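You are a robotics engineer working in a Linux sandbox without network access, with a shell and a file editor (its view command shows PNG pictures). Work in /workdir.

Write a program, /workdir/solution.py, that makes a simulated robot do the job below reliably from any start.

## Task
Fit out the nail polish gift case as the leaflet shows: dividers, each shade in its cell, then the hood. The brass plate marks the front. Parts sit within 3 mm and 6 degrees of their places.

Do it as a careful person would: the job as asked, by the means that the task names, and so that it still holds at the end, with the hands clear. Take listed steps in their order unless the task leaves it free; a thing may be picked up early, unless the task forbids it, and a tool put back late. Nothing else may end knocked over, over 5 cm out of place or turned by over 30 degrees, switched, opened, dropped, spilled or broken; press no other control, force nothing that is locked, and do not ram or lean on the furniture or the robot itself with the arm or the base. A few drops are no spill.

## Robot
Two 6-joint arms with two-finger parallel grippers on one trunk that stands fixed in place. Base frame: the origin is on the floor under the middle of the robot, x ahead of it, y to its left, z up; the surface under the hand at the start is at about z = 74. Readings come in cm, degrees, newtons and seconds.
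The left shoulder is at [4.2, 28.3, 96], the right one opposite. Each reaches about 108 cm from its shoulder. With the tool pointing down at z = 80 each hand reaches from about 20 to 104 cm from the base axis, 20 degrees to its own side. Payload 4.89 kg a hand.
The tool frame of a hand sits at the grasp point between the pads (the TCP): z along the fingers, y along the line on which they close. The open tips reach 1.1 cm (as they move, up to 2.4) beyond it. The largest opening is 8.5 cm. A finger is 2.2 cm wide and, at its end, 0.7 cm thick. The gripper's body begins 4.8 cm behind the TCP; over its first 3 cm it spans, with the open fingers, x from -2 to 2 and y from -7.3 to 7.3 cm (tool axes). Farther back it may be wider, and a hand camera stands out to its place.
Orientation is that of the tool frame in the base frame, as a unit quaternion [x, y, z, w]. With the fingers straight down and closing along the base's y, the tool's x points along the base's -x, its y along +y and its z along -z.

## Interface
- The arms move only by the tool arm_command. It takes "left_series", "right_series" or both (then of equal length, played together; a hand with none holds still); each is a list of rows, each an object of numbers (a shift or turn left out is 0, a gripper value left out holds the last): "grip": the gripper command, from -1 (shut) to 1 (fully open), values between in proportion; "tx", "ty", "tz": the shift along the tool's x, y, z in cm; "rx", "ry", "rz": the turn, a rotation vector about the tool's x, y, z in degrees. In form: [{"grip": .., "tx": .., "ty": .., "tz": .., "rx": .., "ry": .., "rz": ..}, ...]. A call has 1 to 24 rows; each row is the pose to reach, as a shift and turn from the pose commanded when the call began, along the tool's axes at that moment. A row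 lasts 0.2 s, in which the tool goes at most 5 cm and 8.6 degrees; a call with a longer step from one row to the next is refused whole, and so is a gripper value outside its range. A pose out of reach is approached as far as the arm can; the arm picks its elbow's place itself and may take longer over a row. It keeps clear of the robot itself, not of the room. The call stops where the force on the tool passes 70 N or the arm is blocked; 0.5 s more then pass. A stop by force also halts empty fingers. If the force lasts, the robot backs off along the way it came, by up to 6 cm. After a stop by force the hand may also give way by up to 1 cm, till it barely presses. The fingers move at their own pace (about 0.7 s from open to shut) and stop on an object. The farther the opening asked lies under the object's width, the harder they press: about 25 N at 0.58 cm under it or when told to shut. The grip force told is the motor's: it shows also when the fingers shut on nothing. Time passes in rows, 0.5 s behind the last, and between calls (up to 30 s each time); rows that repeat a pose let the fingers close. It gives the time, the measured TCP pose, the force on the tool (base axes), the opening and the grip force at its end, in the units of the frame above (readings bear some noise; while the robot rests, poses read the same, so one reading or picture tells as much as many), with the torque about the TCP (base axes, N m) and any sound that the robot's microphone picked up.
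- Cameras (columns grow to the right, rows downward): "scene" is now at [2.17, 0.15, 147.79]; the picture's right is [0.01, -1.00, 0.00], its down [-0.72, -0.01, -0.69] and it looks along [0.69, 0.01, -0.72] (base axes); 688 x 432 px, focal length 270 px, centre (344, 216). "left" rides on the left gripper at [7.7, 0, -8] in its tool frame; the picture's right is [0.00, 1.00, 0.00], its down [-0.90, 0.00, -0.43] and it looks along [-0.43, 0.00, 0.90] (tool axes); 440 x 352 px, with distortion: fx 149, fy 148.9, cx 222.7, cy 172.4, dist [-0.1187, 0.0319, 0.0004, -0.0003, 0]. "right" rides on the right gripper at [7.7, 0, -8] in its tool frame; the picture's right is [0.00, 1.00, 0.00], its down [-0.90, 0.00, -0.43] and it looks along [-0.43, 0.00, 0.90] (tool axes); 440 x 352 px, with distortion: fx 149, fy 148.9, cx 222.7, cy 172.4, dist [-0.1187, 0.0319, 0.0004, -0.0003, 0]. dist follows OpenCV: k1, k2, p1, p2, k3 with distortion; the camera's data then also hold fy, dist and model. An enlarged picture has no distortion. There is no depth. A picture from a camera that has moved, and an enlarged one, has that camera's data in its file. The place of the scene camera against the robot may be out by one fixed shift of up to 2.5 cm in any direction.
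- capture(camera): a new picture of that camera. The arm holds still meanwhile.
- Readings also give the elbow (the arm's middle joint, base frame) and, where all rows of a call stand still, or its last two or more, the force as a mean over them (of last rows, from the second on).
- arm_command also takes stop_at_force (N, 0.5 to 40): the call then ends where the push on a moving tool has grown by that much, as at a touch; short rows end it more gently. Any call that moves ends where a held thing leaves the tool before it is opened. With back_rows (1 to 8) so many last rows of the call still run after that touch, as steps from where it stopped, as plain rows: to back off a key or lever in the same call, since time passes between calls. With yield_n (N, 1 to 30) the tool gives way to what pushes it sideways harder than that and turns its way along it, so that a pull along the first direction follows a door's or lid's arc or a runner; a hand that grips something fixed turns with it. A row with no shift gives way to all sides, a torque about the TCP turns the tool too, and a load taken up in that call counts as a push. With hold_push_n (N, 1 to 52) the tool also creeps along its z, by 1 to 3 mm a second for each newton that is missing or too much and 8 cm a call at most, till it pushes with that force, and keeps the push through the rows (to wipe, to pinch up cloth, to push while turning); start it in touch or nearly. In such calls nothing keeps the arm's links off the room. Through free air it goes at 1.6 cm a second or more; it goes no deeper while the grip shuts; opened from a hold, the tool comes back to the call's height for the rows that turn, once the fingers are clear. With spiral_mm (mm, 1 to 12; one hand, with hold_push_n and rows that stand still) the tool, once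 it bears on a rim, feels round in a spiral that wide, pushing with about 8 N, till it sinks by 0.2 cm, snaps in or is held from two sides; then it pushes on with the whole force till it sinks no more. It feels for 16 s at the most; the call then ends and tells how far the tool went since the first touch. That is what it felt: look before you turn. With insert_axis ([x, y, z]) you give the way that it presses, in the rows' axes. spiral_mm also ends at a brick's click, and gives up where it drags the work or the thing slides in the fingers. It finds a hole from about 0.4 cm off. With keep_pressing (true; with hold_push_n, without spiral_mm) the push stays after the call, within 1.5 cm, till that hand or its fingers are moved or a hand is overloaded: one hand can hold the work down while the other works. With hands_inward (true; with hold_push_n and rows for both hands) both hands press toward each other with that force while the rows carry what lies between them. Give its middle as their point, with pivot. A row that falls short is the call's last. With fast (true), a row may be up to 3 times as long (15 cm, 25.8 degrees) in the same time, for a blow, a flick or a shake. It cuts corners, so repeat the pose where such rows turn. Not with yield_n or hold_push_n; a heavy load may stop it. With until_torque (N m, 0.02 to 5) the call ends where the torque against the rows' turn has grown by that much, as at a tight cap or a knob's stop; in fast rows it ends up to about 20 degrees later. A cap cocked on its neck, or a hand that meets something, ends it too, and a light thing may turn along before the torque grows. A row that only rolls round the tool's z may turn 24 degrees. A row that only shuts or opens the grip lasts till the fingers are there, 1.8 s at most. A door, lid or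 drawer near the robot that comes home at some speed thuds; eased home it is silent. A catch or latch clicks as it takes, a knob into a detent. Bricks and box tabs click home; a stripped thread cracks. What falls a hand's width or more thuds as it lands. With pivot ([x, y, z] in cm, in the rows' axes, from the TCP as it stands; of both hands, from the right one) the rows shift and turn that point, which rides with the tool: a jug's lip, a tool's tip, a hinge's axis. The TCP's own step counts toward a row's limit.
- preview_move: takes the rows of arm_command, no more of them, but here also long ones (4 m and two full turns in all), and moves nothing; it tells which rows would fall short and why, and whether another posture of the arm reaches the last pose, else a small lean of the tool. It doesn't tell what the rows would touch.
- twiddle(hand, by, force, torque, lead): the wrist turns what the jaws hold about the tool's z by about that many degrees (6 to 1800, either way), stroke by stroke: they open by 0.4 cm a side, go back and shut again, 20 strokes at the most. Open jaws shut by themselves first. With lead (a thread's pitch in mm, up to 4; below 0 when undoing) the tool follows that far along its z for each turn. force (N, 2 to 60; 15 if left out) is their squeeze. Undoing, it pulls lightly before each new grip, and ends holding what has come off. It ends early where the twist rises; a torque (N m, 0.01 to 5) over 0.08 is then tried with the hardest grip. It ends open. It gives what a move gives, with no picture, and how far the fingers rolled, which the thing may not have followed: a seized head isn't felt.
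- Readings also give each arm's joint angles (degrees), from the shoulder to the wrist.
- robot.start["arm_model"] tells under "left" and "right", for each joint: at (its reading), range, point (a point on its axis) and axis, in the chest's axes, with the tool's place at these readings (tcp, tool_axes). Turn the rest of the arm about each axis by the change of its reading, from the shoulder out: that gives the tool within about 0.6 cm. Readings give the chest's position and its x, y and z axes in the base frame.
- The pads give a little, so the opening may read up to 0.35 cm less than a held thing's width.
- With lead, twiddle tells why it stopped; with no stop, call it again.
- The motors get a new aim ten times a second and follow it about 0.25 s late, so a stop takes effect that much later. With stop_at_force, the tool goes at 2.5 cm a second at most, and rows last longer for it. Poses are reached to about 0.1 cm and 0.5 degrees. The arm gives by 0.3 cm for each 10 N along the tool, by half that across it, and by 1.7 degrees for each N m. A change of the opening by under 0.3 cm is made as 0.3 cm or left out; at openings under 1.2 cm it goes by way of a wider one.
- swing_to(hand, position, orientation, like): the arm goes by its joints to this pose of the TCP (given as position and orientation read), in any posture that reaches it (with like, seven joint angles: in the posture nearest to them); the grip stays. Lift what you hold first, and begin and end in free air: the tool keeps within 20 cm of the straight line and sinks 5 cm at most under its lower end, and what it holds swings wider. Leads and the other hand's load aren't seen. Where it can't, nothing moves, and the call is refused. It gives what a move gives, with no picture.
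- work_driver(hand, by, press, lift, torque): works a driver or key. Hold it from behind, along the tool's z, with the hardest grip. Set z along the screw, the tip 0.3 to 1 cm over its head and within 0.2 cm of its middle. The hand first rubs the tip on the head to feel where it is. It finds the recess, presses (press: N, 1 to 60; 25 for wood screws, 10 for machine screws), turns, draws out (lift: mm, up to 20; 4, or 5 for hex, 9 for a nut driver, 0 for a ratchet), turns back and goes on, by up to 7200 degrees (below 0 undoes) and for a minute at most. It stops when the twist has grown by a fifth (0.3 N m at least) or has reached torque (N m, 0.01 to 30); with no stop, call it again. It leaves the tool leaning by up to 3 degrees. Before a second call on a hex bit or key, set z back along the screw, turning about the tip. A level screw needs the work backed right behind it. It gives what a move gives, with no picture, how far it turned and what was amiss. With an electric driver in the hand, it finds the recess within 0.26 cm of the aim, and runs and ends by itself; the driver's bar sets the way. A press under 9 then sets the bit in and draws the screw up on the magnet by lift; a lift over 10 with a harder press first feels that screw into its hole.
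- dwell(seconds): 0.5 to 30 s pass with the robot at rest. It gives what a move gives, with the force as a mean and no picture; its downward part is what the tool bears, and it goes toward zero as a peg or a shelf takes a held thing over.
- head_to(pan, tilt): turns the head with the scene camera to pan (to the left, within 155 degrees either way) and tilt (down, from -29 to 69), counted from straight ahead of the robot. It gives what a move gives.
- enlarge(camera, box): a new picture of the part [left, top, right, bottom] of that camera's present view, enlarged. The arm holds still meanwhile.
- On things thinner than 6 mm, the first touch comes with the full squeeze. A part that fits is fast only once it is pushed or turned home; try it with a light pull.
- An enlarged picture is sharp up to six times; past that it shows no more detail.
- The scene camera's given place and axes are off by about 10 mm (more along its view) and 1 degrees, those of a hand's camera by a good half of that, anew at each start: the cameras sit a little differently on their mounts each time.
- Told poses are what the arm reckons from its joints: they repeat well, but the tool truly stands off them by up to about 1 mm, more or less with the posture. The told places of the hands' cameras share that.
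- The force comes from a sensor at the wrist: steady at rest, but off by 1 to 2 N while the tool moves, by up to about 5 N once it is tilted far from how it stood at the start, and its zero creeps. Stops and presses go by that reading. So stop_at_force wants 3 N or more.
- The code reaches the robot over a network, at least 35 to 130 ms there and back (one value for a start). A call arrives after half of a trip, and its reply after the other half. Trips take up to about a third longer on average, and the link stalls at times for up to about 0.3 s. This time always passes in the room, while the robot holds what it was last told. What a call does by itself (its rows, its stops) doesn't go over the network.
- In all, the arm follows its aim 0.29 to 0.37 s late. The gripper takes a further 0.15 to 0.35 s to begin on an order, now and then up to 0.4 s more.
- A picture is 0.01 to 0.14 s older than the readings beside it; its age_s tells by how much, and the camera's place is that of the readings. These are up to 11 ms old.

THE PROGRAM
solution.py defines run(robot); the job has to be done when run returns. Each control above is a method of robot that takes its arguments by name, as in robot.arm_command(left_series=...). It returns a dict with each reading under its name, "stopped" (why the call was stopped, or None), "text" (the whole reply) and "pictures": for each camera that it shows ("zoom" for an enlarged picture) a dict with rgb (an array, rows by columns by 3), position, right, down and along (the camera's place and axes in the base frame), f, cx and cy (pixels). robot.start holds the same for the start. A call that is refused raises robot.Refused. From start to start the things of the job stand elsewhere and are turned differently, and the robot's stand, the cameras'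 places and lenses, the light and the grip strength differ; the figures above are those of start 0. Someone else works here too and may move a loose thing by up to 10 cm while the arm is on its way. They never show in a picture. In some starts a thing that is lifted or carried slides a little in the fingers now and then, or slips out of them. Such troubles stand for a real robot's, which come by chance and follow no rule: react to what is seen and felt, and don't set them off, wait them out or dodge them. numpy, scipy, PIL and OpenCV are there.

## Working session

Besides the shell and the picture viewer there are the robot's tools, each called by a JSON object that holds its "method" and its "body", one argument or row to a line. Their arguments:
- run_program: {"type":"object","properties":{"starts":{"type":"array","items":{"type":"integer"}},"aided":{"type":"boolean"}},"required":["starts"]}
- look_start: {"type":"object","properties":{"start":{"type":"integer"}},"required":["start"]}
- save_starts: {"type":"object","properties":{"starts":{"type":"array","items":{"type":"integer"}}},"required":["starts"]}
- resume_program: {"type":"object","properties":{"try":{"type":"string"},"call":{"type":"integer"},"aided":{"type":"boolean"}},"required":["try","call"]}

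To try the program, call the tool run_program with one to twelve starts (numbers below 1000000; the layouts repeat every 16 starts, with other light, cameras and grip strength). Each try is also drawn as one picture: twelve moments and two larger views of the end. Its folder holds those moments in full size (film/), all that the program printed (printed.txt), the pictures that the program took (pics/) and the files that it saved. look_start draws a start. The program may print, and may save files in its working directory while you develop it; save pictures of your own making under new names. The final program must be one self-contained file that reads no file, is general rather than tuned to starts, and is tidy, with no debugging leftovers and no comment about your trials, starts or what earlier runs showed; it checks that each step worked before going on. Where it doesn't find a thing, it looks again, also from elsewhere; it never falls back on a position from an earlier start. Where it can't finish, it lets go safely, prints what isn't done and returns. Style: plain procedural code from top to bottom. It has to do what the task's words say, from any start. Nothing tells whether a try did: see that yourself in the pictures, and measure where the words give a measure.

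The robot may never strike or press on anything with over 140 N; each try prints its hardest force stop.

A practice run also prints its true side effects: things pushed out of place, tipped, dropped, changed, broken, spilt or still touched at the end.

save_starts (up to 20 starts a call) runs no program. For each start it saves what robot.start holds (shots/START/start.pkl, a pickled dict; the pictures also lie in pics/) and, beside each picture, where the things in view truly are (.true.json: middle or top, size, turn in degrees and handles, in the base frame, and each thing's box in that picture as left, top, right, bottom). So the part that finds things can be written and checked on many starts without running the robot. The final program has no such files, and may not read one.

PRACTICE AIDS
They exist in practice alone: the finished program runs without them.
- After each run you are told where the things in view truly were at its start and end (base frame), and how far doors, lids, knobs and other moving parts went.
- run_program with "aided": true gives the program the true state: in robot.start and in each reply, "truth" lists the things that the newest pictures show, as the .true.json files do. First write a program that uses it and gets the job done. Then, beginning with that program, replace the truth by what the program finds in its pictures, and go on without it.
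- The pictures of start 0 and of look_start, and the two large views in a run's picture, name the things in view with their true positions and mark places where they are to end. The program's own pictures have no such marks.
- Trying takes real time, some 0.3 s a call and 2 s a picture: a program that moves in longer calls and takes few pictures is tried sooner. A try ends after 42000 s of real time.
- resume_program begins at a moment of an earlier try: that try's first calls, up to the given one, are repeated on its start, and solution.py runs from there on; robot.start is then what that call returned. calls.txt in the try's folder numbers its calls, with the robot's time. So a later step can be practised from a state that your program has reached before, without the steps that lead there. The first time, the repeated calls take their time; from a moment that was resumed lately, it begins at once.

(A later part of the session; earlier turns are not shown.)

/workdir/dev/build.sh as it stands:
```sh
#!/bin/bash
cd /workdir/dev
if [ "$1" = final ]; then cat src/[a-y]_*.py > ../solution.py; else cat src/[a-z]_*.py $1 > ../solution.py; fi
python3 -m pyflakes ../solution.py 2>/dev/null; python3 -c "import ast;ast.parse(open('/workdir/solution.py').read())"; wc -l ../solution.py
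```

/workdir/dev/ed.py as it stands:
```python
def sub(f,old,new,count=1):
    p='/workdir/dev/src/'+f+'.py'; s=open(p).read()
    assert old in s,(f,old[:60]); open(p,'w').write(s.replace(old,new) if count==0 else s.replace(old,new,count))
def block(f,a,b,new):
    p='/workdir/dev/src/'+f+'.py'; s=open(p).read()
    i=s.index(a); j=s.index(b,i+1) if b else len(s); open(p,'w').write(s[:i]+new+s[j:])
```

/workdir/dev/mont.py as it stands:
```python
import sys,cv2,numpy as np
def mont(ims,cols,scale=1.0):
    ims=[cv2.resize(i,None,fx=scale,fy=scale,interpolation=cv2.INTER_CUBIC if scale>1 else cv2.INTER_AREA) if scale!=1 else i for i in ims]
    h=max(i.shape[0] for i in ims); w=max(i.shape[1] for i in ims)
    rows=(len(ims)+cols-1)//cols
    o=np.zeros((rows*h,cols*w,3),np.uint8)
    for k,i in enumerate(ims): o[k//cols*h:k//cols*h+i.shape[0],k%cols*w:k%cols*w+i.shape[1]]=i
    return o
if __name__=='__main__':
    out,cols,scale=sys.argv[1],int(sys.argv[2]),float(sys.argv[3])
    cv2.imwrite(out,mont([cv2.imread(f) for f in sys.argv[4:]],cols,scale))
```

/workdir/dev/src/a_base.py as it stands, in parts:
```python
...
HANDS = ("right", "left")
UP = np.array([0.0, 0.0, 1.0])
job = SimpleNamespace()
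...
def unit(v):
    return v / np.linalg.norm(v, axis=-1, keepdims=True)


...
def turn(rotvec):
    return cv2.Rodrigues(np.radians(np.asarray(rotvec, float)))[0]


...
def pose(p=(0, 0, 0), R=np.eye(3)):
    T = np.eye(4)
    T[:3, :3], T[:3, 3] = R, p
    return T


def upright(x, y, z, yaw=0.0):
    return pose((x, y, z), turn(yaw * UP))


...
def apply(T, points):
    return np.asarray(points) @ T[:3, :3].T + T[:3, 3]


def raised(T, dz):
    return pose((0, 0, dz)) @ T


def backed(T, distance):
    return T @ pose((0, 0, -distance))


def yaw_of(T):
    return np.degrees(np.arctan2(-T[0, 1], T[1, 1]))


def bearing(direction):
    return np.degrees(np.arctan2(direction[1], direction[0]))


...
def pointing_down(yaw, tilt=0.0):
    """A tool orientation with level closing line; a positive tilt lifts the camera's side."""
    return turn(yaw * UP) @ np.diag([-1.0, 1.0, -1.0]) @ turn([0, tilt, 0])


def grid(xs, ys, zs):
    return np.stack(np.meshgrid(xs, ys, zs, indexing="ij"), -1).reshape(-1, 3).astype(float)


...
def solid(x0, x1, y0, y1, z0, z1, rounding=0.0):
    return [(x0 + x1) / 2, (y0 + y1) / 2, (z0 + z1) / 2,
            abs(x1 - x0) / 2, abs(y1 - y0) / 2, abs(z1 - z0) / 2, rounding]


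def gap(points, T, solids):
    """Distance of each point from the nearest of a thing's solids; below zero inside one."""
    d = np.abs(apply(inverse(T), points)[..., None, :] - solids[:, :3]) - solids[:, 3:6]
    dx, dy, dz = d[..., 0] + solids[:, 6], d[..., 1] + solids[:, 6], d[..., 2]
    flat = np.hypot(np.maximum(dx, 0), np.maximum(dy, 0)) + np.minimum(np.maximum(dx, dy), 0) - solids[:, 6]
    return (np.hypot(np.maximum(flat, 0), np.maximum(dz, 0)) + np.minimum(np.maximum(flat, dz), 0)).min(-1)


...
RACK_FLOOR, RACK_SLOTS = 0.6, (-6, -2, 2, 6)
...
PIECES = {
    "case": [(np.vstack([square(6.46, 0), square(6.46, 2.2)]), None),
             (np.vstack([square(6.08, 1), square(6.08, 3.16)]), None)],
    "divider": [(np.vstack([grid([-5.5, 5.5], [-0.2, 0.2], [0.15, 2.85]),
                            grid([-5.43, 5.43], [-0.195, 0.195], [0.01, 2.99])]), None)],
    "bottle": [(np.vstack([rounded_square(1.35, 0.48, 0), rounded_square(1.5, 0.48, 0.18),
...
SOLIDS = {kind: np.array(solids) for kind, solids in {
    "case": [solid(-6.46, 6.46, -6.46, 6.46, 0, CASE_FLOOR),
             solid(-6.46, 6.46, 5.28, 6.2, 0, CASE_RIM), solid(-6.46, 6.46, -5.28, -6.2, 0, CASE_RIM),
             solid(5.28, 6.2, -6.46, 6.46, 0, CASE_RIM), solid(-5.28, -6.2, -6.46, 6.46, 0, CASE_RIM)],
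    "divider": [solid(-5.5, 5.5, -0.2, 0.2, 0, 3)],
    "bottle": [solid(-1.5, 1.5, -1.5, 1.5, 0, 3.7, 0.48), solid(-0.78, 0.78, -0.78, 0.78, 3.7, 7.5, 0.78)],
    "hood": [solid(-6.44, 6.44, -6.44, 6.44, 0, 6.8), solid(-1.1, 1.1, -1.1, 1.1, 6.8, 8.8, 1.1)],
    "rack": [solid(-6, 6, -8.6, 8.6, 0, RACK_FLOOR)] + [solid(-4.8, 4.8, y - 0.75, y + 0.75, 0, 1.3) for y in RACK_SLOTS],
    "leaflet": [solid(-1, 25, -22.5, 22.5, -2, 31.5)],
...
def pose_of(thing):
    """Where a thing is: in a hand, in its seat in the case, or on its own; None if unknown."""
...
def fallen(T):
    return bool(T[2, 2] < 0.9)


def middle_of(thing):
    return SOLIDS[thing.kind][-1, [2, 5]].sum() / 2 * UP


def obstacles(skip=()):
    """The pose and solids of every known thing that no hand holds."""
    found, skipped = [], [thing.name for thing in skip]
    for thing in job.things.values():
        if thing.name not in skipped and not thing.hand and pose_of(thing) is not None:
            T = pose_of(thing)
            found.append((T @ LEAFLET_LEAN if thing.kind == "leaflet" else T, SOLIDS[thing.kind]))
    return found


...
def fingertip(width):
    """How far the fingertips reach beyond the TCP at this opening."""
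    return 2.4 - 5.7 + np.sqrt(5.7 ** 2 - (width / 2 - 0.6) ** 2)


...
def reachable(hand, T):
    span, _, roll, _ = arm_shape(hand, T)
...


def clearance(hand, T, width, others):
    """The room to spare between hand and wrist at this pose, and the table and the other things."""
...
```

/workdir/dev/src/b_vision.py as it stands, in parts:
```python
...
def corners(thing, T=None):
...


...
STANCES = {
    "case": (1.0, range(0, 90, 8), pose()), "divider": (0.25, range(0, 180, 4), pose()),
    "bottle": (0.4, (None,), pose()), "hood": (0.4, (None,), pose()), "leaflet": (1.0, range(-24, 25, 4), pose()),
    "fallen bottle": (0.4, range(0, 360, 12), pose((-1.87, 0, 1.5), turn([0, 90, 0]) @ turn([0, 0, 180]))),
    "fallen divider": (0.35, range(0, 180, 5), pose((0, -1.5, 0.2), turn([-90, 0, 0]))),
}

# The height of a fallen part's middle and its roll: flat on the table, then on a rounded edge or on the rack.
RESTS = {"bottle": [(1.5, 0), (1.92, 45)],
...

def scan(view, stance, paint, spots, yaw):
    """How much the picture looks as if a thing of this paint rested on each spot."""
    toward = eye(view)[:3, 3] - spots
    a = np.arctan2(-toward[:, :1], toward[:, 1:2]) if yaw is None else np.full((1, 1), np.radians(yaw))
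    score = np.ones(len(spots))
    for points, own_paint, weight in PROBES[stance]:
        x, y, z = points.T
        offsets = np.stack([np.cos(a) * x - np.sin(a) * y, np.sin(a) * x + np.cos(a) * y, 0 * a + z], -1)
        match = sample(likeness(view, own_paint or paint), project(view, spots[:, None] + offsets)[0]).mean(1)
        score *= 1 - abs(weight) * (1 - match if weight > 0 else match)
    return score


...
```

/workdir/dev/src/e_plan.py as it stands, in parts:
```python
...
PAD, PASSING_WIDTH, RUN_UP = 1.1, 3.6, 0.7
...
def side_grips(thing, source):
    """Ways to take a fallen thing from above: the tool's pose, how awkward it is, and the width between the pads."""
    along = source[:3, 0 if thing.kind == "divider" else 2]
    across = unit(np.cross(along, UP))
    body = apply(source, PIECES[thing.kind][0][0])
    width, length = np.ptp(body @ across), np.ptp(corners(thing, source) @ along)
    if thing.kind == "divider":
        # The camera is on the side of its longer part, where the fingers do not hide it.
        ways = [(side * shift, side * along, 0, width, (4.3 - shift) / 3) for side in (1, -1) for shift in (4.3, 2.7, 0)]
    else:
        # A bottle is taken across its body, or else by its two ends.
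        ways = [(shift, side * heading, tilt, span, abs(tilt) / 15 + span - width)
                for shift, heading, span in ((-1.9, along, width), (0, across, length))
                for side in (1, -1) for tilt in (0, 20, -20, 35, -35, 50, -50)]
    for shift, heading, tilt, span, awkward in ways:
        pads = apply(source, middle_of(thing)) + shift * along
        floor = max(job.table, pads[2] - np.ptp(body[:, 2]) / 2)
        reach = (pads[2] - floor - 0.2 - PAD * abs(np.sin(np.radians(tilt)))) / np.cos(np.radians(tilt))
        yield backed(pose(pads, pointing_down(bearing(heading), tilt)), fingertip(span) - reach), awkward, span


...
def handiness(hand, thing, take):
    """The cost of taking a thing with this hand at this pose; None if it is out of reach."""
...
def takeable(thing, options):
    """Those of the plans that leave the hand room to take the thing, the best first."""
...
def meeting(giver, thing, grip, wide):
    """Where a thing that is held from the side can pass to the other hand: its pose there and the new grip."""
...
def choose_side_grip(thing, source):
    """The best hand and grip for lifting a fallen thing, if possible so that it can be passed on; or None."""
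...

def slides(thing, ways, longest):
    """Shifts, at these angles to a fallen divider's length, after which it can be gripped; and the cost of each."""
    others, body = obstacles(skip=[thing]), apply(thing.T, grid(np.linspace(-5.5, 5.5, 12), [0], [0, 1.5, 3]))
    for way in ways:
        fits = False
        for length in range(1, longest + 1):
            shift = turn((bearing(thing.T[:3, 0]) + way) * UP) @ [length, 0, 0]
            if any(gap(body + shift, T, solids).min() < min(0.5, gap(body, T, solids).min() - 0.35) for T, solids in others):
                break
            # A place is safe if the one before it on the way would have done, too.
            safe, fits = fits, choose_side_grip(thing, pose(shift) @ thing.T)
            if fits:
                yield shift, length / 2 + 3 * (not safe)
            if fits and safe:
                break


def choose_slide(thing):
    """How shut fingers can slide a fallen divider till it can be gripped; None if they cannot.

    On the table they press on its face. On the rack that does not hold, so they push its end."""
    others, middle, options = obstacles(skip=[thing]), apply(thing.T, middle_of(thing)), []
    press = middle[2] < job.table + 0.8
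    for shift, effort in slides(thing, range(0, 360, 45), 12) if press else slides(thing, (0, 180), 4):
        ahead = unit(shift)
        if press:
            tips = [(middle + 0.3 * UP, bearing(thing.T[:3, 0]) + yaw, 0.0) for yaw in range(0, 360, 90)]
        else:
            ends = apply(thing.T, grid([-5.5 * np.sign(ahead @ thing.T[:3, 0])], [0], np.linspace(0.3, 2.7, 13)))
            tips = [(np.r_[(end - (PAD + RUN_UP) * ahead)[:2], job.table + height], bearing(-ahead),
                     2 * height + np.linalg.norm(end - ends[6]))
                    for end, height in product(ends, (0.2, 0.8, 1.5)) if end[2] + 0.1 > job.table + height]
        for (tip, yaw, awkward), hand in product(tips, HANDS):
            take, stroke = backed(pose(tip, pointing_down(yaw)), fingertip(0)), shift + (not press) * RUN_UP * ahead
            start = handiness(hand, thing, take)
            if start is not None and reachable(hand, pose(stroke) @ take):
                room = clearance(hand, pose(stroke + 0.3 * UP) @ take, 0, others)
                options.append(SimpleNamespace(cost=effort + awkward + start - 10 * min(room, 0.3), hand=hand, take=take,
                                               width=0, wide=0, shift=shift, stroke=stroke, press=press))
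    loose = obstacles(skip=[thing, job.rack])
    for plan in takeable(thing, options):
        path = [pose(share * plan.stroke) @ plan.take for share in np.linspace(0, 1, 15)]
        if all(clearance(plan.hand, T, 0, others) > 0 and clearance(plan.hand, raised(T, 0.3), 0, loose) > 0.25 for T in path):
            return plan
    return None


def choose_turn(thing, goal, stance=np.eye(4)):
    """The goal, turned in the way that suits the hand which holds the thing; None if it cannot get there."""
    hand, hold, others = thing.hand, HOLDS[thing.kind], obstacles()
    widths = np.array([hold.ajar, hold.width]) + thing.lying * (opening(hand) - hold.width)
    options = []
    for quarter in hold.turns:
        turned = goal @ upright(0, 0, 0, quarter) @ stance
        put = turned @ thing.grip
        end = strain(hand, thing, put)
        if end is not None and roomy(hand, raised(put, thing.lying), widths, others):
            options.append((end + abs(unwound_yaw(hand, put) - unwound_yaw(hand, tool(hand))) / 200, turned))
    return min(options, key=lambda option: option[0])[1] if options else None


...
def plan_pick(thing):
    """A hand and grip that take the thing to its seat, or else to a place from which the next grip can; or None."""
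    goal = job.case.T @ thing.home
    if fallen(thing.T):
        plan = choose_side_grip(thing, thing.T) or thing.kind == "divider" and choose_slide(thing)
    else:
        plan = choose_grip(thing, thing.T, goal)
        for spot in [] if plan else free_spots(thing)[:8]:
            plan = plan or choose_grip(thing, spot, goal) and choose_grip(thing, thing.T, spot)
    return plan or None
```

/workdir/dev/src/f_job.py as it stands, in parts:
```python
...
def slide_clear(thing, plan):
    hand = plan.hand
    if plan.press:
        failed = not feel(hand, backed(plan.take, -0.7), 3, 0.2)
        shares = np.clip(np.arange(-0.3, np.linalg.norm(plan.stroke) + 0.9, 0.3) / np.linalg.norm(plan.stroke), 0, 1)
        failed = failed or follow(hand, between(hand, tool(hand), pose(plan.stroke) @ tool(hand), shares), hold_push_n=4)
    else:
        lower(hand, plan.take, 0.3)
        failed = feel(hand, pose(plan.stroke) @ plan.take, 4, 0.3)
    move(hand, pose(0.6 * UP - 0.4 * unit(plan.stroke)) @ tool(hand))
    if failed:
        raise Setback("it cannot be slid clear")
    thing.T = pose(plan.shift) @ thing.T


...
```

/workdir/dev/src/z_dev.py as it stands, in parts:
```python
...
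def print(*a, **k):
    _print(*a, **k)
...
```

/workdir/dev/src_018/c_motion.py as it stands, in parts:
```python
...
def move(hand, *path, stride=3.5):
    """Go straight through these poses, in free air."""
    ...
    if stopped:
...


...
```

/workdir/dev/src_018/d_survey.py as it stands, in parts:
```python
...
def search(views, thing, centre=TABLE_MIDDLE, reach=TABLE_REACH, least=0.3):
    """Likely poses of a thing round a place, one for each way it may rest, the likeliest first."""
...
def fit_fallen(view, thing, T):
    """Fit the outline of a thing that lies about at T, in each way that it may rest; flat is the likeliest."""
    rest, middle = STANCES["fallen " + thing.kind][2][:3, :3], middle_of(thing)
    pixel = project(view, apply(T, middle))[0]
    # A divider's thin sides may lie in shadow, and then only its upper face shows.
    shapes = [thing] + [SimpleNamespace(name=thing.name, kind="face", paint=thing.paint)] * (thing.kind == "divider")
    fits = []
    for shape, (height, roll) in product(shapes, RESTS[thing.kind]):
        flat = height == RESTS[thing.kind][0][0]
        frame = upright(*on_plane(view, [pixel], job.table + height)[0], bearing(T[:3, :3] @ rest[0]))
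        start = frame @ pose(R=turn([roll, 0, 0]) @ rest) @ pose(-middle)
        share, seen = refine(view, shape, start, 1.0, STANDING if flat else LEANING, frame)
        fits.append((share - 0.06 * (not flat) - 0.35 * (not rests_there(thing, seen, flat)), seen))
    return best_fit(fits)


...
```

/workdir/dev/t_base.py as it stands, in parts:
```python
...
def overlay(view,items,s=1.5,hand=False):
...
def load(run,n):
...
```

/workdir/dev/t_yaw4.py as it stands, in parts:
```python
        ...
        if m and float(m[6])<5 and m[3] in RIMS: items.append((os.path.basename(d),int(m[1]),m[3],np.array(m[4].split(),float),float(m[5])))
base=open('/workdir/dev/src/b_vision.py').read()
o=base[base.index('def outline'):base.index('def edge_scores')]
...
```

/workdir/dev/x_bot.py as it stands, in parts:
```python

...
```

{"method": "run_program", "body": {
  "starts": [24,26],
  "aided": true
}}

```text
start 24: the program ran to its end; ended at 713 s after 376 calls; force stops 0; side effects: none; picture: runs/020_start24/film.png
truly, at the start (base frame, cm): gift case middle [80.4, 0.6, 75.6], turned -90.0 degrees; pink divider middle [75.5, -17.0, 76.1], turned -90.0 degrees; pink divider middle [79.5, -17.0, 76.1], turned -90.0 degrees; cream divider middle [83.5, -17.0, 76.1], turned -90.0 degrees; cream divider middle [87.5, -17.0, 76.1], turned -90.0 degrees; red polish bottle middle [82.0, 18.8, 77.7], turned 120.0 degrees; orange polish bottle middle [78.4, 27.0, 77.7], turned -168.0 degrees; yellow polish bottle middle [97.6, 1.2, 77.7], turned 101.0 degrees; pink polish bottle middle [62.7, 4.1, 77.7], turned -32.0 degrees; white polish bottle middle [96.7, 16.7, 77.7], turned -154.0 degrees; green polish bottle middle [89.7, 18.1, 77.7],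 turned 146.0 degrees; purple polish bottle middle [91.4, 2.9, 77.7], turned 121.0 degrees; blue polish bottle middle [74.4, 19.2, 77.7], turned -70.0 degrees; teal polish bottle middle [68.7, -7.1, 77.7], turned -50.0 degrees; clear hood middle [94.9, -38.8, 78.4], turned 147.0 degrees
truly, at the end (base frame, cm): gift case middle [80.4, 0.5, 75.6], turned -90.0 degrees; pink divider middle [75.5, -17.0, 76.1], turned -90.0 degrees; pink divider middle [79.5, -17.0, 76.1], turned -90.0 degrees; cream divider middle [83.5, -17.0, 76.1], turned -90.0 degrees; cream divider middle [87.5, -17.0, 76.1], turned -90.0 degrees; red polish bottle middle [84.0, 4.2, 78.3], turned 90.0 degrees; orange polish bottle middle [78.4, 27.0, 77.7], turned -168.0 degrees; yellow polish bottle middle [84.1, -3.1, 78.3], turned 90.0 degrees; pink polish bottle middle [62.7, 4.1, 77.7], turned -32.0 degrees; white polish bottle middle [80.4, 0.5, 78.3], turned 90.0 degrees; green polish bottle middle [80.4, -3.1, 78.3], turned -91.0 degrees; purple polish bottle middle [89.2, -3.7, 75.5], turned -82.0 degrees; blue polish bottle middle [74.4, 19.2, 77.7], turned -70.0 degrees; teal polish bottle middle [68.7, -7.1, 77.7], turned -50.0 degrees; clear hood middle [94.9, -38.8, 78.4], turned 147.0 degrees
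yellow polish: it has slipped out of the fingers
yellow polish: no hand can take it from where it is
yellow polish: no hand can take it from where it is
yellow polish: no hand can take it from where it is
white polish: it has slipped out of the fingers
purple polish: it has slipped out of the fingers
purple polish: no hand can take it from where it is
purple polish: no hand can take it from where it is
purple polish: no hand can take it from where it is
green polish: it has slipped out of the fingers
red polish: it has slipped out of the fingers
purple polish: no hand can take it from where it is
purple polish: no hand can take it from where it is
purple polish: no hand can take it from where it is
purple polish: no hand can take it from where it is
purple polish: no hand can take it from where it is
purple polish: no hand can take it from where it is
purple polish: no hand can take it from where it is
purple polish: no hand can take it from where it is
Not done: back pink divider, front pink divider, left cream divider, right cream divider, orange polish, pink polish, teal polish, blue polish, purple polish, hood

start 26: the program ran to its end; ended at 904 s after 478 calls; force stops 0; side effects: none; picture: runs/020_start26/film.png
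truly, at the start (base frame, cm): gift case middle [74.7, -5.7, 75.6], turned 84.0 degrees; pink divider middle [80.5, -22.0, 76.1], turned -90.0 degrees; pink divider middle [84.5, -22.0, 76.1], turned -90.0 degrees; cream divider middle [88.5, -22.0, 76.1], turned -90.0 degrees; cream divider middle [92.5, -22.0, 76.1], turned -90.0 degrees; red polish bottle middle [88.4, -4.2, 77.7], turned 24.0 degrees; orange polish bottle middle [80.0, 17.8, 77.7], turned -46.0 degrees; yellow polish bottle middle [88.4, 12.4, 77.7], turned -61.0 degrees; pink polish bottle middle [106.3, 14.6, 77.7], turned 46.0 degrees; white polish bottle middle [77.8, 8.7, 77.7], turned 120.0 degrees; green polish bottle middle [94.3, -9.7, 77.7], turned 62.0 degrees; purple polish bottle middle [70.2, 15.6, 77.7], turned -87.0 degrees; blue polish bottle middle [94.2, 6.5, 77.7], turned -28.0 degrees; teal polish bottle middle [62.7, 19.6, 77.7], turned 162.0 degrees; clear hood middle [83.2, -50.5, 78.4], turned 171.0 degrees
truly, at the end (base frame, cm): gift case middle [74.6, -5.7, 75.6], turned 84.0 degrees; pink divider middle [80.5, -22.0, 76.1], turned -90.0 degrees; pink divider middle [84.5, -22.0, 76.1], turned -90.0 degrees; cream divider middle [88.5, -22.0, 76.1], turned -90.0 degrees; cream divider middle [92.5, -22.0, 76.1], turned -90.0 degrees; red polish bottle middle [70.7, -8.9, 78.3], turned -6.0 degrees; orange polish bottle middle [80.0, 17.8, 77.7], turned -46.0 degrees; yellow polish bottle middle [71.3, -1.6, 78.3], turned -6.0 degrees; pink polish bottle middle [74.2, -9.4, 78.3], turned -6.0 degrees; white polish bottle middle [77.8, 8.7, 77.7], turned 120.0 degrees; green polish bottle middle [75.1, -2.1, 78.3], turned 85.0 degrees; purple polish bottle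 middle [70.2, 15.6, 77.7], turned -87.0 degrees; blue polish bottle middle [78.3, -6.1, 78.3], turned -6.0 degrees; teal polish bottle middle [62.7, 19.6, 77.7], turned 162.0 degrees; clear hood middle [83.2, -50.5, 78.4], turned 171.0 degrees
pink polish: it has slipped out of the fingers
green polish: it has slipped out of the fingers
blue polish: it has slipped out of the fingers
yellow polish: it has slipped out of the fingers
red polish: it has slipped out of the fingers
red polish: it is not where it was
red polish: it is not where it was
red polish: it has moved
red polish: it has moved
red polish: it has moved
red polish: it has moved
red polish: the fingers did not shut on it
Not done: back pink divider, front pink divider, left cream divider, right cream divider, orange polish, white polish, teal polish, purple polish, hood
```

```bash
cd /workdir/dev && grep -E "PRINT|INJECT|TRUE moved|closed|PASSED|DOWN|HOME|sight .* red|fallen v" ../runs/020_start26/dev.txt | sed -n '/INJECT red/,$p' | cut -c1-150 | head -50; grep -E "sight .*purple" ../runs/020_start24/dev.txt | tail -1; grep -E "DOWN|PASSED|closed" ../runs/020_start24/dev.txt | cut -c1-120
```

```text
[325 t628] INJECT red polish [ 0.    0.   -3.    3.28 31.83  0.  ]
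[331 t637] PRINT red polish: it has slipped out of the fingers
[334 t641]    TRUE moved red polish bottle [83.8 -2.1 77. ] 47.0 70 from [88.4 -4.2 77.7]
[334 t641]      fallen v334 0.18 [83.09 -2.46 75.92] [ 0.72 -0.7   0.02]
[336 t641]      fallen v336 0.29 [83.35 -1.55 75.52] [ 1.  0. -0.]
[336 t641]      fallen v336 0.27 [83.31 -1.68 75.52] [ 1. -0.  0.]
[337 t641]      fallen v337 0.27 [83.36 -1.84 75.95] [ 0.71 -0.7   0.  ]
[337 t641]   sight right red polish False [88.37 -4.25 74.01] yaw 24.72 tilt 0.02
[337 t641] PRINT red polish: it is not where it was
[348 t658]      fallen v348 0.18 [84.21 -4.83 75.51] [ 1. -0.  0.]
[348 t658]      fallen v348 0.29 [84.18 -1.65 75.52] [ 1.  0. -0.]
[350 t658]      fallen v350 0.30 [84.16 -1.64 75.52] [ 1. -0. -0.]
[350 t658]      fallen v350 0.29 [84.15 -1.63 75.52] [ 1. -0. -0.]
[350 t658]   sight right red polish False [87.11 -2.5  75.51] yaw 36.00 tilt 90.00
[350 t658] PRINT red polish: it is not where it was
[356 t670]      fallen v356 0.14 [83.8  -4.31 75.51] [ 1. -0.  0.]
[356 t670]      fallen v356 0.31 [83.26 -2.65 75.52] [ 1. -0. -0.]
[358 t670]      fallen v358 0.33 [83.59 -2.34 75.94] [ 0.7  -0.71  0.  ]
[358 t670]      fallen v358 0.32 [83.59 -2.34 75.95] [ 0.7  -0.72  0.  ]
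[358 t670]   sight right red polish True [87.2  -3.37 75.94] yaw -15.85 tilt 89.94
[361 t677]      fallen v361 0.36 [83.94 -2.   75.95] [ 0.72 -0.7   0.  ]
[361 t677]      fallen v361 0.35 [83.94 -1.99 75.95] [ 0.71 -0.7   0.  ]
[361 t677]   sight right red polish True [87.31 -3.65 75.93] yaw -25.94 tilt 89.78
[363 t681]      fallen v363 0.19 [84.1  -2.14 75.94] [ 0.7  -0.71  0.  ]
[363 t681]      fallen v363 0.13 [85.39 -4.41 75.93] [ 0.71 -0.71  0.02]
[365 t681]      fallen v365 0.18 [84.06 -2.21 75.94] [ 0.71 -0.7  -0.  ]
[365 t681]      fallen v365 0.19 [86.   -4.85 75.52] [ 1. -0.  0.]
[366 t681]      fallen v366 0.12 [85.62 -4.55 75.51] [ 1. -0. -0.]
[366 t681]   sight right red polish False [87.31 -3.65 75.93] yaw -25.94 tilt 89.78
[366 t681] PRINT red polish: it has moved
[368 t684]      fallen v368 0.33 [83.86 -2.11 75.96] [ 0.71 -0.71  0.  ]
[368 t684]      fallen v368 0.35 [83.88 -2.13 75.96] [ 0.7  -0.71  0.  ]
[368 t684]   sight right red polish True [87.33 -3.61 75.94] yaw -22.98 tilt 89.74
[370 t688]      fallen v370 0.18 [84.09 -2.1  75.94] [ 0.71 -0.71 -0.  ]
[370 t688]      fallen v370 0.16 [84.07 -2.15 75.95] [ 0.71 -0.7  -0.  ]
[372 t688]      fallen v372 0.15 [84.09 -2.11 75.95] [ 0.7  -0.71 -0.  ]
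[372 t688]      fallen v372 0.12 [85.48 -4.37 75.91] [ 0.7  -0.71  0.04]
[373 t688]      fallen v373 0.15 [87.37 -1.9  75.51] [ 1.  0. -0.]
[373 t688]   sight right red polish False [87.33 -3.61 75.94] yaw -22.98 tilt 89.74
[373 t688] PRINT red polish: it has moved
[375 t691]      fallen v375 0.32 [83.92 -2.1  75.96] [ 0.71 -0.7  -0.  ]
[375 t691]      fallen v375 0.31 [83.88 -2.08 75.95] [ 0.71 -0.7   0.  ]
[377 t691]      fallen v377 0.35 [83.9  -2.06 75.96] [ 0.71 -0.7  -0.  ]
[377 t691]      fallen v377 0.32 [83.9  -2.09 75.96] [ 0.71 -0.71 -0.  ]
[377 t691]   sight right red polish True [87.31 -3.63 75.97] yaw -24.96 tilt 89.84
[379 t695]      fallen v379 0.21 [84.04 -2.18 75.94] [ 0.71 -0.71  0.  ]
[379 t695]      fallen v379 0.20 [86.21 -4.71 75.51] [1. 0. 0.]
[381 t695]      fallen v381 0.12 [85.58 -4.56 75.52] [ 1.  0. -0.]
[381 t695]      fallen v381 0.12 [85.58 -4.56 75.52] [ 1.  0. -0.]
[382 t695]      fallen v382 0.21 [84.08 -2.12 75.94] [ 0.7  -0.71  0.  ]
[375 t708]   sight left purple polish True [88.87  0.15 75.54] yaw 97.32 tilt 90.00
[57 t106]   closed 1.52 39.7 [1.6, 0.5, -0.9]
[85 t145]   closed 1.52 39.5 [0.9, 0.2, -0.3]
[106 t179]   closed 3.0 39.8 [0.4, 0.0, 0.1]
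[114 t203]   closed 1.52 39.7 [0.2, 1.3, -1.5]
[116 t207] PASSED white polish [58.05  3.05 93.85] yaw 89.66 tilt 55.41 [[0.7, 1.1, -1.7], [1.4, 0.2, -2.0]]
[123 t226] DOWN white polish [59.   -5.   74.04] yaw 90.00 tilt 0.00
[131 t237]   closed 1.52 39.7 [0.7, -0.1, -0.1]
[156 t284]   closed 1.52 39.7 [0.3, -0.5, 0.7]
[184 t324]   closed 1.52 39.7 [0.0, -0.1, 0.7]
[203 t358]   closed 3.72 39.7 [-0.1, -0.5, 0.7]
[211 t379]   closed 1.52 39.1 [-0.7, 0.9, -1.1]
[213 t383] PASSED green polish [58.1   2.72 93.35] yaw 124.24 tilt 45.90 [[-0.1, 1.0, -1.4], [0.9, 0.2, -1.5]]
[220 t403] DOWN green polish [59.   -5.   74.04] yaw 90.00 tilt 0.00
[228 t413]   closed 1.52 40.2 [1.2, 0.2, 0.0]
[249 t456]   closed 1.52 39.7 [-0.3, -0.1, 0.0]
[268 t490]   closed 3.0 40.3 [0.0, 0.1, 0.2]
[274 t507]   closed 1.52 39.9 [0.3, 0.7, -1.5]
[276 t511] PASSED red polish [58.    2.68 93.33] yaw 89.76 tilt 45.15 [[0.2, 1.1, -1.8], [1.5, 0.5, -1.2]]
[283 t531] DOWN red polish [59.   -5.   74.04] yaw 90.00 tilt 0.00
[292 t550]   closed 1.52 39.2 [-0.1, 0.0, -0.1]
[313 t590]   closed 3.0 39.6 [1.6, 0.2, -0.4]
[320 t609]   closed 1.52 39.3 [-1.8, 0.6, -0.9]
[322 t613] PASSED yellow polish [58.04  2.16 92.85] yaw 89.95 tilt 34.90 [[0.3, 1.0, -0.9], [0.8, -0.4, -1.4]]
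[329 t632] DOWN yellow polish [59.   -5.   74.04] yaw 90.00 tilt 0.00
[337 t642]   closed 1.52 40.2 [0.1, -0.3, 1.1]
```

```bash
cd /workdir/dev
cat > e.py <<'E'
from ed import *
sub('a_base','solid(-6, 6, -8.6, 8.6, 0, RACK_FLOOR)','solid(-6, 6, -8.6, 8.6, -2, RACK_FLOOR)')
sub('a_base','''def obstacles(''','''def long_axis(thing, T):
    return T[:3, 0 if thing.kind == "divider" else 2]


def obstacles(''')
block('b_vision',"# The height of a fallen part's middle",'def scan','''# The height of a fallen part's middle, its roll and its pitch: first flat on the table, then propped up.
RESTS = {"bottle": [(1.5, 0, 0), (1.92, 45, 0), (2.1, 0, 10), (2.6, 0, 20), (3.1, 0, 30), (3.0, 45, 20)],
         "divider": [(0.2, 0, 0), (0.5, 10, 0), (0.5, -10, 0), (1.25, 20, 0), (1.25, -20, 0), (1.0, 0, 0), (1.5, 0, 0)]}


''')
sub('d_survey','for shape, (height, roll) in','for shape, (height, roll, pitch) in')
sub('d_survey','turn([roll, 0, 0]) @ rest)','turn([0, -pitch, 0]) @ turn([roll, 0, 0]) @ rest)')
sub('d_survey','bearing(T[:3, :3] @ rest[0]))','bearing(long_axis(thing, T)))')
sub('e_plan','source[:3, 0 if thing.kind == "divider" else 2]','long_axis(thing, source)')
block('e_plan','def slides','        if press:','''def slides(thing, ways, longest):
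    """Shifts, at these angles to a fallen thing's length, after which it can be gripped; and the cost of each."""
    others = obstacles(skip=[thing])
    cloud = apply(thing.T, np.vstack([box[:3] + box[3:6] * grid(*[np.linspace(-1, 1, int(2 * half) + 2) for half in box[3:6]])
                                      for box in SOLIDS[thing.kind]]))
    for way in ways:
        fits = False
        for length in range(1, longest + 1):
            shift = turn((bearing(long_axis(thing, thing.T)) + way) * UP) @ [length, 0, 0]
            if any(gap(cloud + shift, T, solids).min() < min(0.5, gap(cloud, T, solids).min() - 0.25) for T, solids in others):
                break
            # A place is safe if the one before it on the way would have done, too.
            safe, fits = fits, choose_side_grip(thing, pose(shift) @ thing.T)
            if fits:
                yield shift, length / 2 + 3 * (not safe)
            if fits and safe:
                break


def choose_slide(thing):
    """How shut fingers can slide a fallen thing till it can be gripped; None if they cannot.

    On the table they press on top of it. On the rack that does not hold a divider, so they push its end."""
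    others, body, options = obstacles(skip=[thing]), apply(thing.T, PIECES[thing.kind][0][0]), []
    press = thing.kind == "bottle" or body[:, 2].mean() < job.table + 0.8
    for shift, effort in slides(thing, range(0, 360, 45), 12) if press else slides(thing, (0, 180), 4):
        ahead = unit(shift)
''')
sub('e_plan','''            tips = [(middle + 0.3 * UP, bearing(thing.T[:3, 0]) + yaw, 0.0) for yaw in range(0, 360, 90)]''','''            top = np.r_[body[:, :2].mean(0), body[:, 2].max() + 0.1]
            tips = [(top, bearing(long_axis(thing, thing.T)) + yaw, 0.0) for yaw in range(0, 360, 90)]''')
sub('e_plan','or thing.kind == "divider" and choose_slide(thing)','or choose_slide(thing)')
sub('f_job','backed(plan.take, -0.7), 3, 0.2)','backed(plan.take, -1.0), 3, 0.2)')
E
python3 e.py && cat > t.py <<'E'
from t_base import *
def fix():
    for t in job.things.values(): t.lying=False
for run,n,name in (('018_start21',184,'back pink divider'),('018_start21',100,'front pink divider'),('018_start19',306,'right cream divider'),('018_start19',280,'right cream divider'),('018_start24',219,'left cream divider'),('018_start24',298,'right cream divider'),('019_start21',163,'front pink divider'),('019_start21',350,'left cream divider'),('020_start24',375,'purple polish')):
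    v=load(run,n); fix()
    th=job.things[name]; th.failed=[]
    t0=time.time(); p=plan_pick(th); print(run,n,apply(th.T,middle_of(th)),p and (p.hand,p.take[:3,3],round(yaw_of(p.take)),p.stroke,getattr(p,'press',0),round(p.cost,2)),round(time.time()-t0,1))
tiles=[]
for n in (334,348,358,361,363,370,377,379):
    v=load('020_start26',n); th=job.things['red polish']; th.astray=True
    near=[T for T in search([v],th,np.array([84,-2]),4.4,0.15) if fallen(T)]
    if not near: print(n,'none'); continue
    t0=time.time(); s,T=fit_fallen(v,th,near[0]); print(n,round(s,2),apply(T,middle_of(th)),T[2,:3],round(bearing(T[:3,2])),round(time.time()-t0,1))
    tiles.append(cv2.resize(overlay(v,[(th,T)]),(400,320)))
while len(tiles)%4: tiles.append(tiles[0]*0)
cv2.imwrite('a.png',np.vstack([np.hstack(tiles[i:i+4]) for i in range(0,len(tiles),4)]))
E
OMP_NUM_THREADS=1 python3 t.py | sed 's/np.float64//g'
```

```text
018_start21 184 [ 77.89 -31.94  74.59] ('right', array([ 77.89, -31.94,  77.68]), -3, array([0.29, 4.99, 0.  ]), np.True_, (-0.41)) 0.4
018_start21 100 [ 82.72 -32.38  75.35] ('right', array([ 82.53, -39.68,  77.21]), -90, array([-0. ,  4.7,  0. ]), np.False_, (1.3)) 0.3
018_start19 306 [ 86.4  -25.93  74.51] ('right', array([ 86.4 , -25.93,  77.5 ]), 14, array([ 2.57, -1.55,  0.  ]), np.True_, (-0.75)) 0.4
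018_start19 280 [ 87.6  -30.6   74.46] ('right', array([ 87.6 , -30.6 ,  77.43]), 104, array([ 0.48, -1.94,  0.  ]), np.True_, (-2.0)) 0.5
018_start24 219 [ 90.78 -16.61  74.59] ('right', array([ 90.78, -16.61,  77.6 ]), -88, array([-0.11,  4.  ,  0.  ]), np.True_, (-0.79)) 0.5
018_start24 298 [ 79.35 -16.44  75.56] ('right', array([82.04, -9.66, 77.92]), 68, array([-1.73, -4.37,  0.  ]), np.False_, (2.0)) 0.6
019_start21 163 [ 82.24 -30.91  75.34] ('right', array([ 82.44, -38.21,  77.21]), -90, array([-0. ,  2.7,  0. ]), np.False_, (1.29)) 0.4
019_start21 350 [ 96.58 -31.88  74.48] ('right', array([ 96.58, -31.88,  77.31]), 5, array([ 0.28, -2.99,  0.  ]), np.True_, (2.59)) 0.8
020_start24 375 [89.33 -3.58 75.54] None 0.8
334 0.61 [83.82 -2.15 77.07] [ 0.67 -0.66  0.34] 156 0.2
348 0.49 [83.72 -2.1  77.  ] [ 0.67 -0.66  0.34] 156 0.2
358 0.45 [83.45 -2.16 76.62] [ 0.93 -0.01  0.36] 155 0.3
361 0.72 [83.73 -2.04 77.01] [ 0.68 -0.67  0.31] 156 0.2
363 0.18 [85.53 -4.66 75.52] [ 1.  0. -0.] -89 0.2
370 0.09 [86.57 -4.56 75.51] [ 1. -0.  0.] -56 0.2
377 0.6 [83.72 -2.02 77.01] [ 0.67 -0.67  0.32] 156 0.2
379 0.1 [85.74 -4.35 76.11] [0.98 0.01 0.19] -77 0.2
```

View /workdir/dev/a.png

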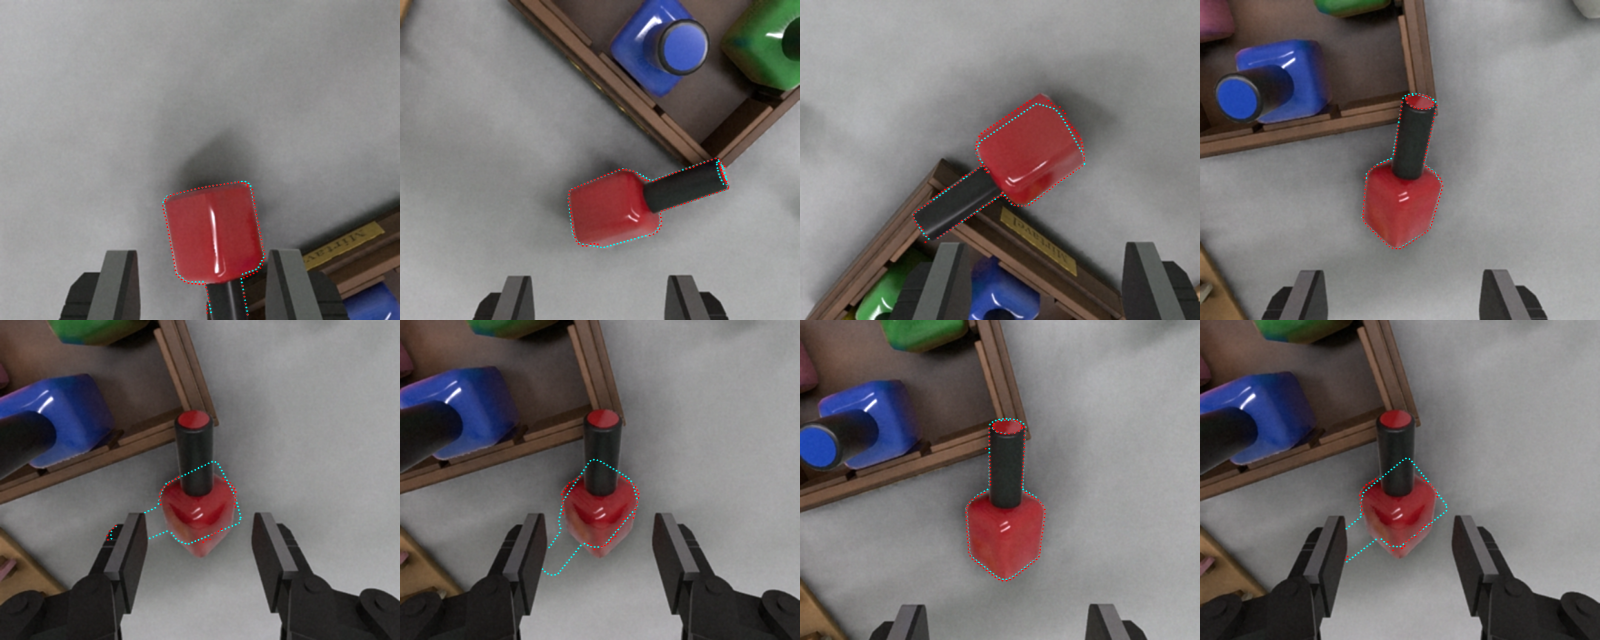

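```bash
cd /workdir/dev && cat > t.py <<'E'
from t_base import *
v=load('020_start24',375)
for t in job.things.values(): t.lying=False
b=job.things['purple polish']; b.failed=[]
names=[t.name for t in job.things.values() if t is not b and pose_of(t) is not None]
def why(h,take,w):
    cs=[clearance(h,take,w,[o]) for o in obstacles(skip=[b])]; i=int(np.argmin(cs)); return (float(round(cs[i],2)),names[i][:5])
out=[]
for take,aw,w in side_grips(b,b.T):
    for h in HANDS:
        if handiness(h,b,take) is not None: out.append((*why(h,take,min(w+1.4,8.5)),round(w),h,round(aw,1)))
print(sorted(out)[::-1][:8])
print([(s.round(1),c) for s,c in slides(b,range(0,360,45),12)])
body=apply(b.T,PIECES['bottle'][0][0]); top=np.r_[body[:, :2].mean(0), body[:, 2].max() + 0.1]
for yaw in range(0,360,90):
    take=backed(pose(top,pointing_down(bearing(b.T[:3,2])+yaw)),fingertip(0))
    print(yaw,[(handiness(h,b,take),why(h,take,0)) for h in HANDS])
E
OMP_NUM_THREADS=1 python3 t.py | sed 's/np.float64//g'
```

```text
[(-0.74, 'yello', 3, 'right', (3.3)), (-0.98, 'yello', 7, 'left', (5.8)), (-1.02, 'white', 7, 'left', (6.8)), (-1.02, 'case', 7, 'right', (6.8)), (-1.02, 'case', 7, 'left', (6.8)), (-1.09, 'red p', 3, 'left', (3.3)), (-1.1, 'yello', 3, 'left', (1.3)), (-1.1, 'yello', 3, 'left', (1.3))]
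[(array([ 2.4, -1.8,  0. ]), 4.5), (array([ 3.2, -2.4,  0. ]), 2.0), (array([3. , 0.4, 0. ]), 4.5), (array([4. , 0.5, 0. ]), 2.0), (array([3.1, 4. , 0. ]), 5.5), (array([3.7, 4.7, 0. ]), 3.0)]
0 [(None, (0.21, 'yello')), (None, (0.21, 'yello'))]
90 [(None, (1.09, 'case')), (None, (1.09, 'case'))]
180 [(None, (0.21, 'yello')), (None, (0.21, 'yello'))]
270 [(None, (1.09, 'case')), (None, (1.09, 'case'))]
```

```bash
cd /workdir/dev && cat > e.py <<'E'
from ed import *
block('e_plan','def choose_slide','def choose_turn','''def touches(thing, ahead, press):
    """Poses of shut fingertips that can move a fallen thing this way, on its top or behind its end; and their costs."""
    if press:
        body = apply(thing.T, PIECES[thing.kind][0][0])
        top = np.r_[body[:, :2].mean(0), body[:, 2].max() + 0.1]
        for yaw, tilt in product(bearing(long_axis(thing, thing.T)) + np.arange(0, 360, 45), (0, 20, 35)):
            yield pose(top, pointing_down(yaw, tilt)) @ pose((PAD * (tilt > 0), 0, 0)), tilt / 10
    else:
        for z, height in product(np.linspace(0.3, 2.7, 13), (0.2, 0.8, 1.5)):
            tip = apply(thing.T, [-5.5 * np.sign(ahead @ thing.T[:3, 0]), 0, z]) - (PAD + RUN_UP) * ahead
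            if tip[2] + 0.1 > job.table + height:
                yield pose((*tip[:2], job.table + height), pointing_down(bearing(-ahead))), 2 * height + abs(z - 1.5)


def choose_slide(thing):
    """How shut fingers can slide a fallen thing till it can be gripped; None if they cannot."""
    others, loose, options = obstacles(skip=[thing]), obstacles(skip=[thing, job.rack]), []
    # Pressing on top of a divider does not hold it on the rack, so there its end is pushed.
    press = thing.kind == "bottle" or apply(thing.T, middle_of(thing))[2] < job.table + 0.8
    for shift, effort in slides(thing, range(0, 360, 45), 12) if press else slides(thing, (0, 180), 4):
        stroke = shift + (not press) * RUN_UP * unit(shift)
        for (tip, awkward), hand in product(touches(thing, unit(shift), press), HANDS):
            take = backed(tip, fingertip(0))
            start = handiness(hand, thing, take)
            if start is not None and reachable(hand, pose(stroke) @ take):
                room = min(clearance(hand, pose(stroke + 0.3 * UP) @ take, 0, others), 0.3)
                options.append(SimpleNamespace(cost=effort + awkward + start - 10 * room, hand=hand, take=take,
                                               width=0, wide=0, shift=shift, stroke=stroke, press=press))
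    for plan in takeable(thing, options):
        path = [pose(share * plan.stroke) @ plan.take for share in np.linspace(0, 1, 15)]
        if all(clearance(plan.hand, T, 0, others) > 0 and clearance(plan.hand, raised(T, 0.3), 0, loose) > 0.25 for T in path):
            return plan
    return None


''')
sub('f_job','backed(plan.take, -1.0), 3, 0.2)','raised(plan.take, -1.0), 3, 0.2)')
sub('f_job','''    if plan.press:
        failed = not''','''    if plan.press:
        move(hand, raised(plan.take, 1.0), stride=1.0)
        failed = not''')
E
python3 e.py && cat > t.py <<'E'
from t_base import *
def fix():
    for t in job.things.values(): t.lying=False
for run,n,name in (('018_start21',184,'back pink divider'),('018_start21',100,'front pink divider'),('018_start19',306,'right cream divider'),('018_start24',298,'right cream divider'),('019_start21',163,'front pink divider'),('019_start21',350,'left cream divider'),('020_start24',375,'purple polish')):
    v=load(run,n); fix()
    th=job.things[name]; th.failed=[]
    t0=time.time(); p=plan_pick(th); print(run,n,apply(th.T,middle_of(th)),p and (p.hand,p.take[:3,3],round(yaw_of(p.take)),round(np.degrees(np.arccos(-p.take[2,2]))),p.stroke,getattr(p,'press',0),round(p.cost,2)),round(time.time()-t0,1))
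rng=np.random.default_rng(0)
for run,n0 in (('018_start24',324),('013_start26',200),('013_start28',200),('013_start23',200)):
  import os
  while not os.path.exists(f'/workdir/runs/{run}/view_{n0:04d}.pkl'): n0+=1
  v=load(run,n0); fix()
  for t in job.things.values(): t.astray=False; t.failed=[]
  job.blocked=[]
  for b in [t for t in job.parts if t.kind=='bottle' and t.seat is None and not t.hand and t.T[0,3]>85]:
    T0=b.T; res=''; t0=time.time()
    for k in range(12):
        d=rng.uniform(1,5); a=k*30+rng.uniform(0,30)
        b.T=upright(*T0[:2,3],job.table,a)@pose((d,0,0))@STANCES['fallen bottle'][2]
        if min(gap(corners(b),T,s).min() for T,s in obstacles(skip=[b]))<0: res+=' '; continue
        p=plan_pick(b)
        res+='-' if not p else 's' if p.stroke is not None else ('m' if meeting(p.hand,b,p.grip,p.wide) else 'r' if p.width<5 else 'P')
    b.T=T0; print(run,b.name,T0[:2,3],res,round(time.time()-t0,1))
E
OMP_NUM_THREADS=1 python3 t.py | sed 's/np.float64//g'
```

```text
018_start21 184 [ 77.89 -31.94  74.59] ('right', array([ 77.89, -31.94,  77.68]), -3, 0, array([0.29, 4.99, 0.  ]), np.True_, (-0.41)) 0.5
018_start21 100 [ 82.72 -32.38  75.35] ('right', array([ 82.53, -39.68,  77.21]), -90, 0, array([-0. ,  4.7,  0. ]), np.False_, (1.3)) 0.4
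018_start19 306 [ 86.4  -25.93  74.51] ('right', array([ 86.4 , -25.93,  77.5 ]), 59, 0, array([ 2.57, -1.55,  0.  ]), np.True_, (-1.13)) 0.7
018_start24 298 [ 79.35 -16.44  75.56] ('right', array([82.04, -9.66, 77.92]), 68, 0, array([-1.73, -4.37,  0.  ]), np.False_, (2.0)) 0.7
019_start21 163 [ 82.24 -30.91  75.34] ('right', array([ 82.44, -38.21,  77.21]), -90, 0, array([-0. ,  2.7,  0. ]), np.False_, (1.29)) 0.4
019_start21 350 [ 96.58 -31.88  74.48] ('right', array([ 96.58, -31.88,  77.31]), 5, 0, array([ 0.28, -2.99,  0.  ]), np.True_, (2.59)) 1.0
020_start24 375 [89.33 -3.58 75.54] ('left', array([89.3 , -1.62, 79.74]), -173, 20, array([ 3.17, -2.45,  0.  ]), True, (2.22)) 1.0
018_start24 yellow polish [98.2  1.2]   -s   sms   2.4
018_start24 green polish [90.2 18.4] mPmmmmmPmPm  0.8
018_start24 white polish [97.8 17.2]   PmPs sPsm  2.6
018_start24 purple polish [92.   3.2] PPmmP s PP   1.2Traceback (most recent call last):
  File "/workdir/dev/t.py", line 21, in <module>
    p=plan_pick(b)
  File "sol", line 1373, in plan_pick
AttributeError: 'types.SimpleNamespace' object has no attribute 'home'
```

```bash
cd /workdir/dev && ./build.sh x_bot.py
```

```text
1855 ../solution.py
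```

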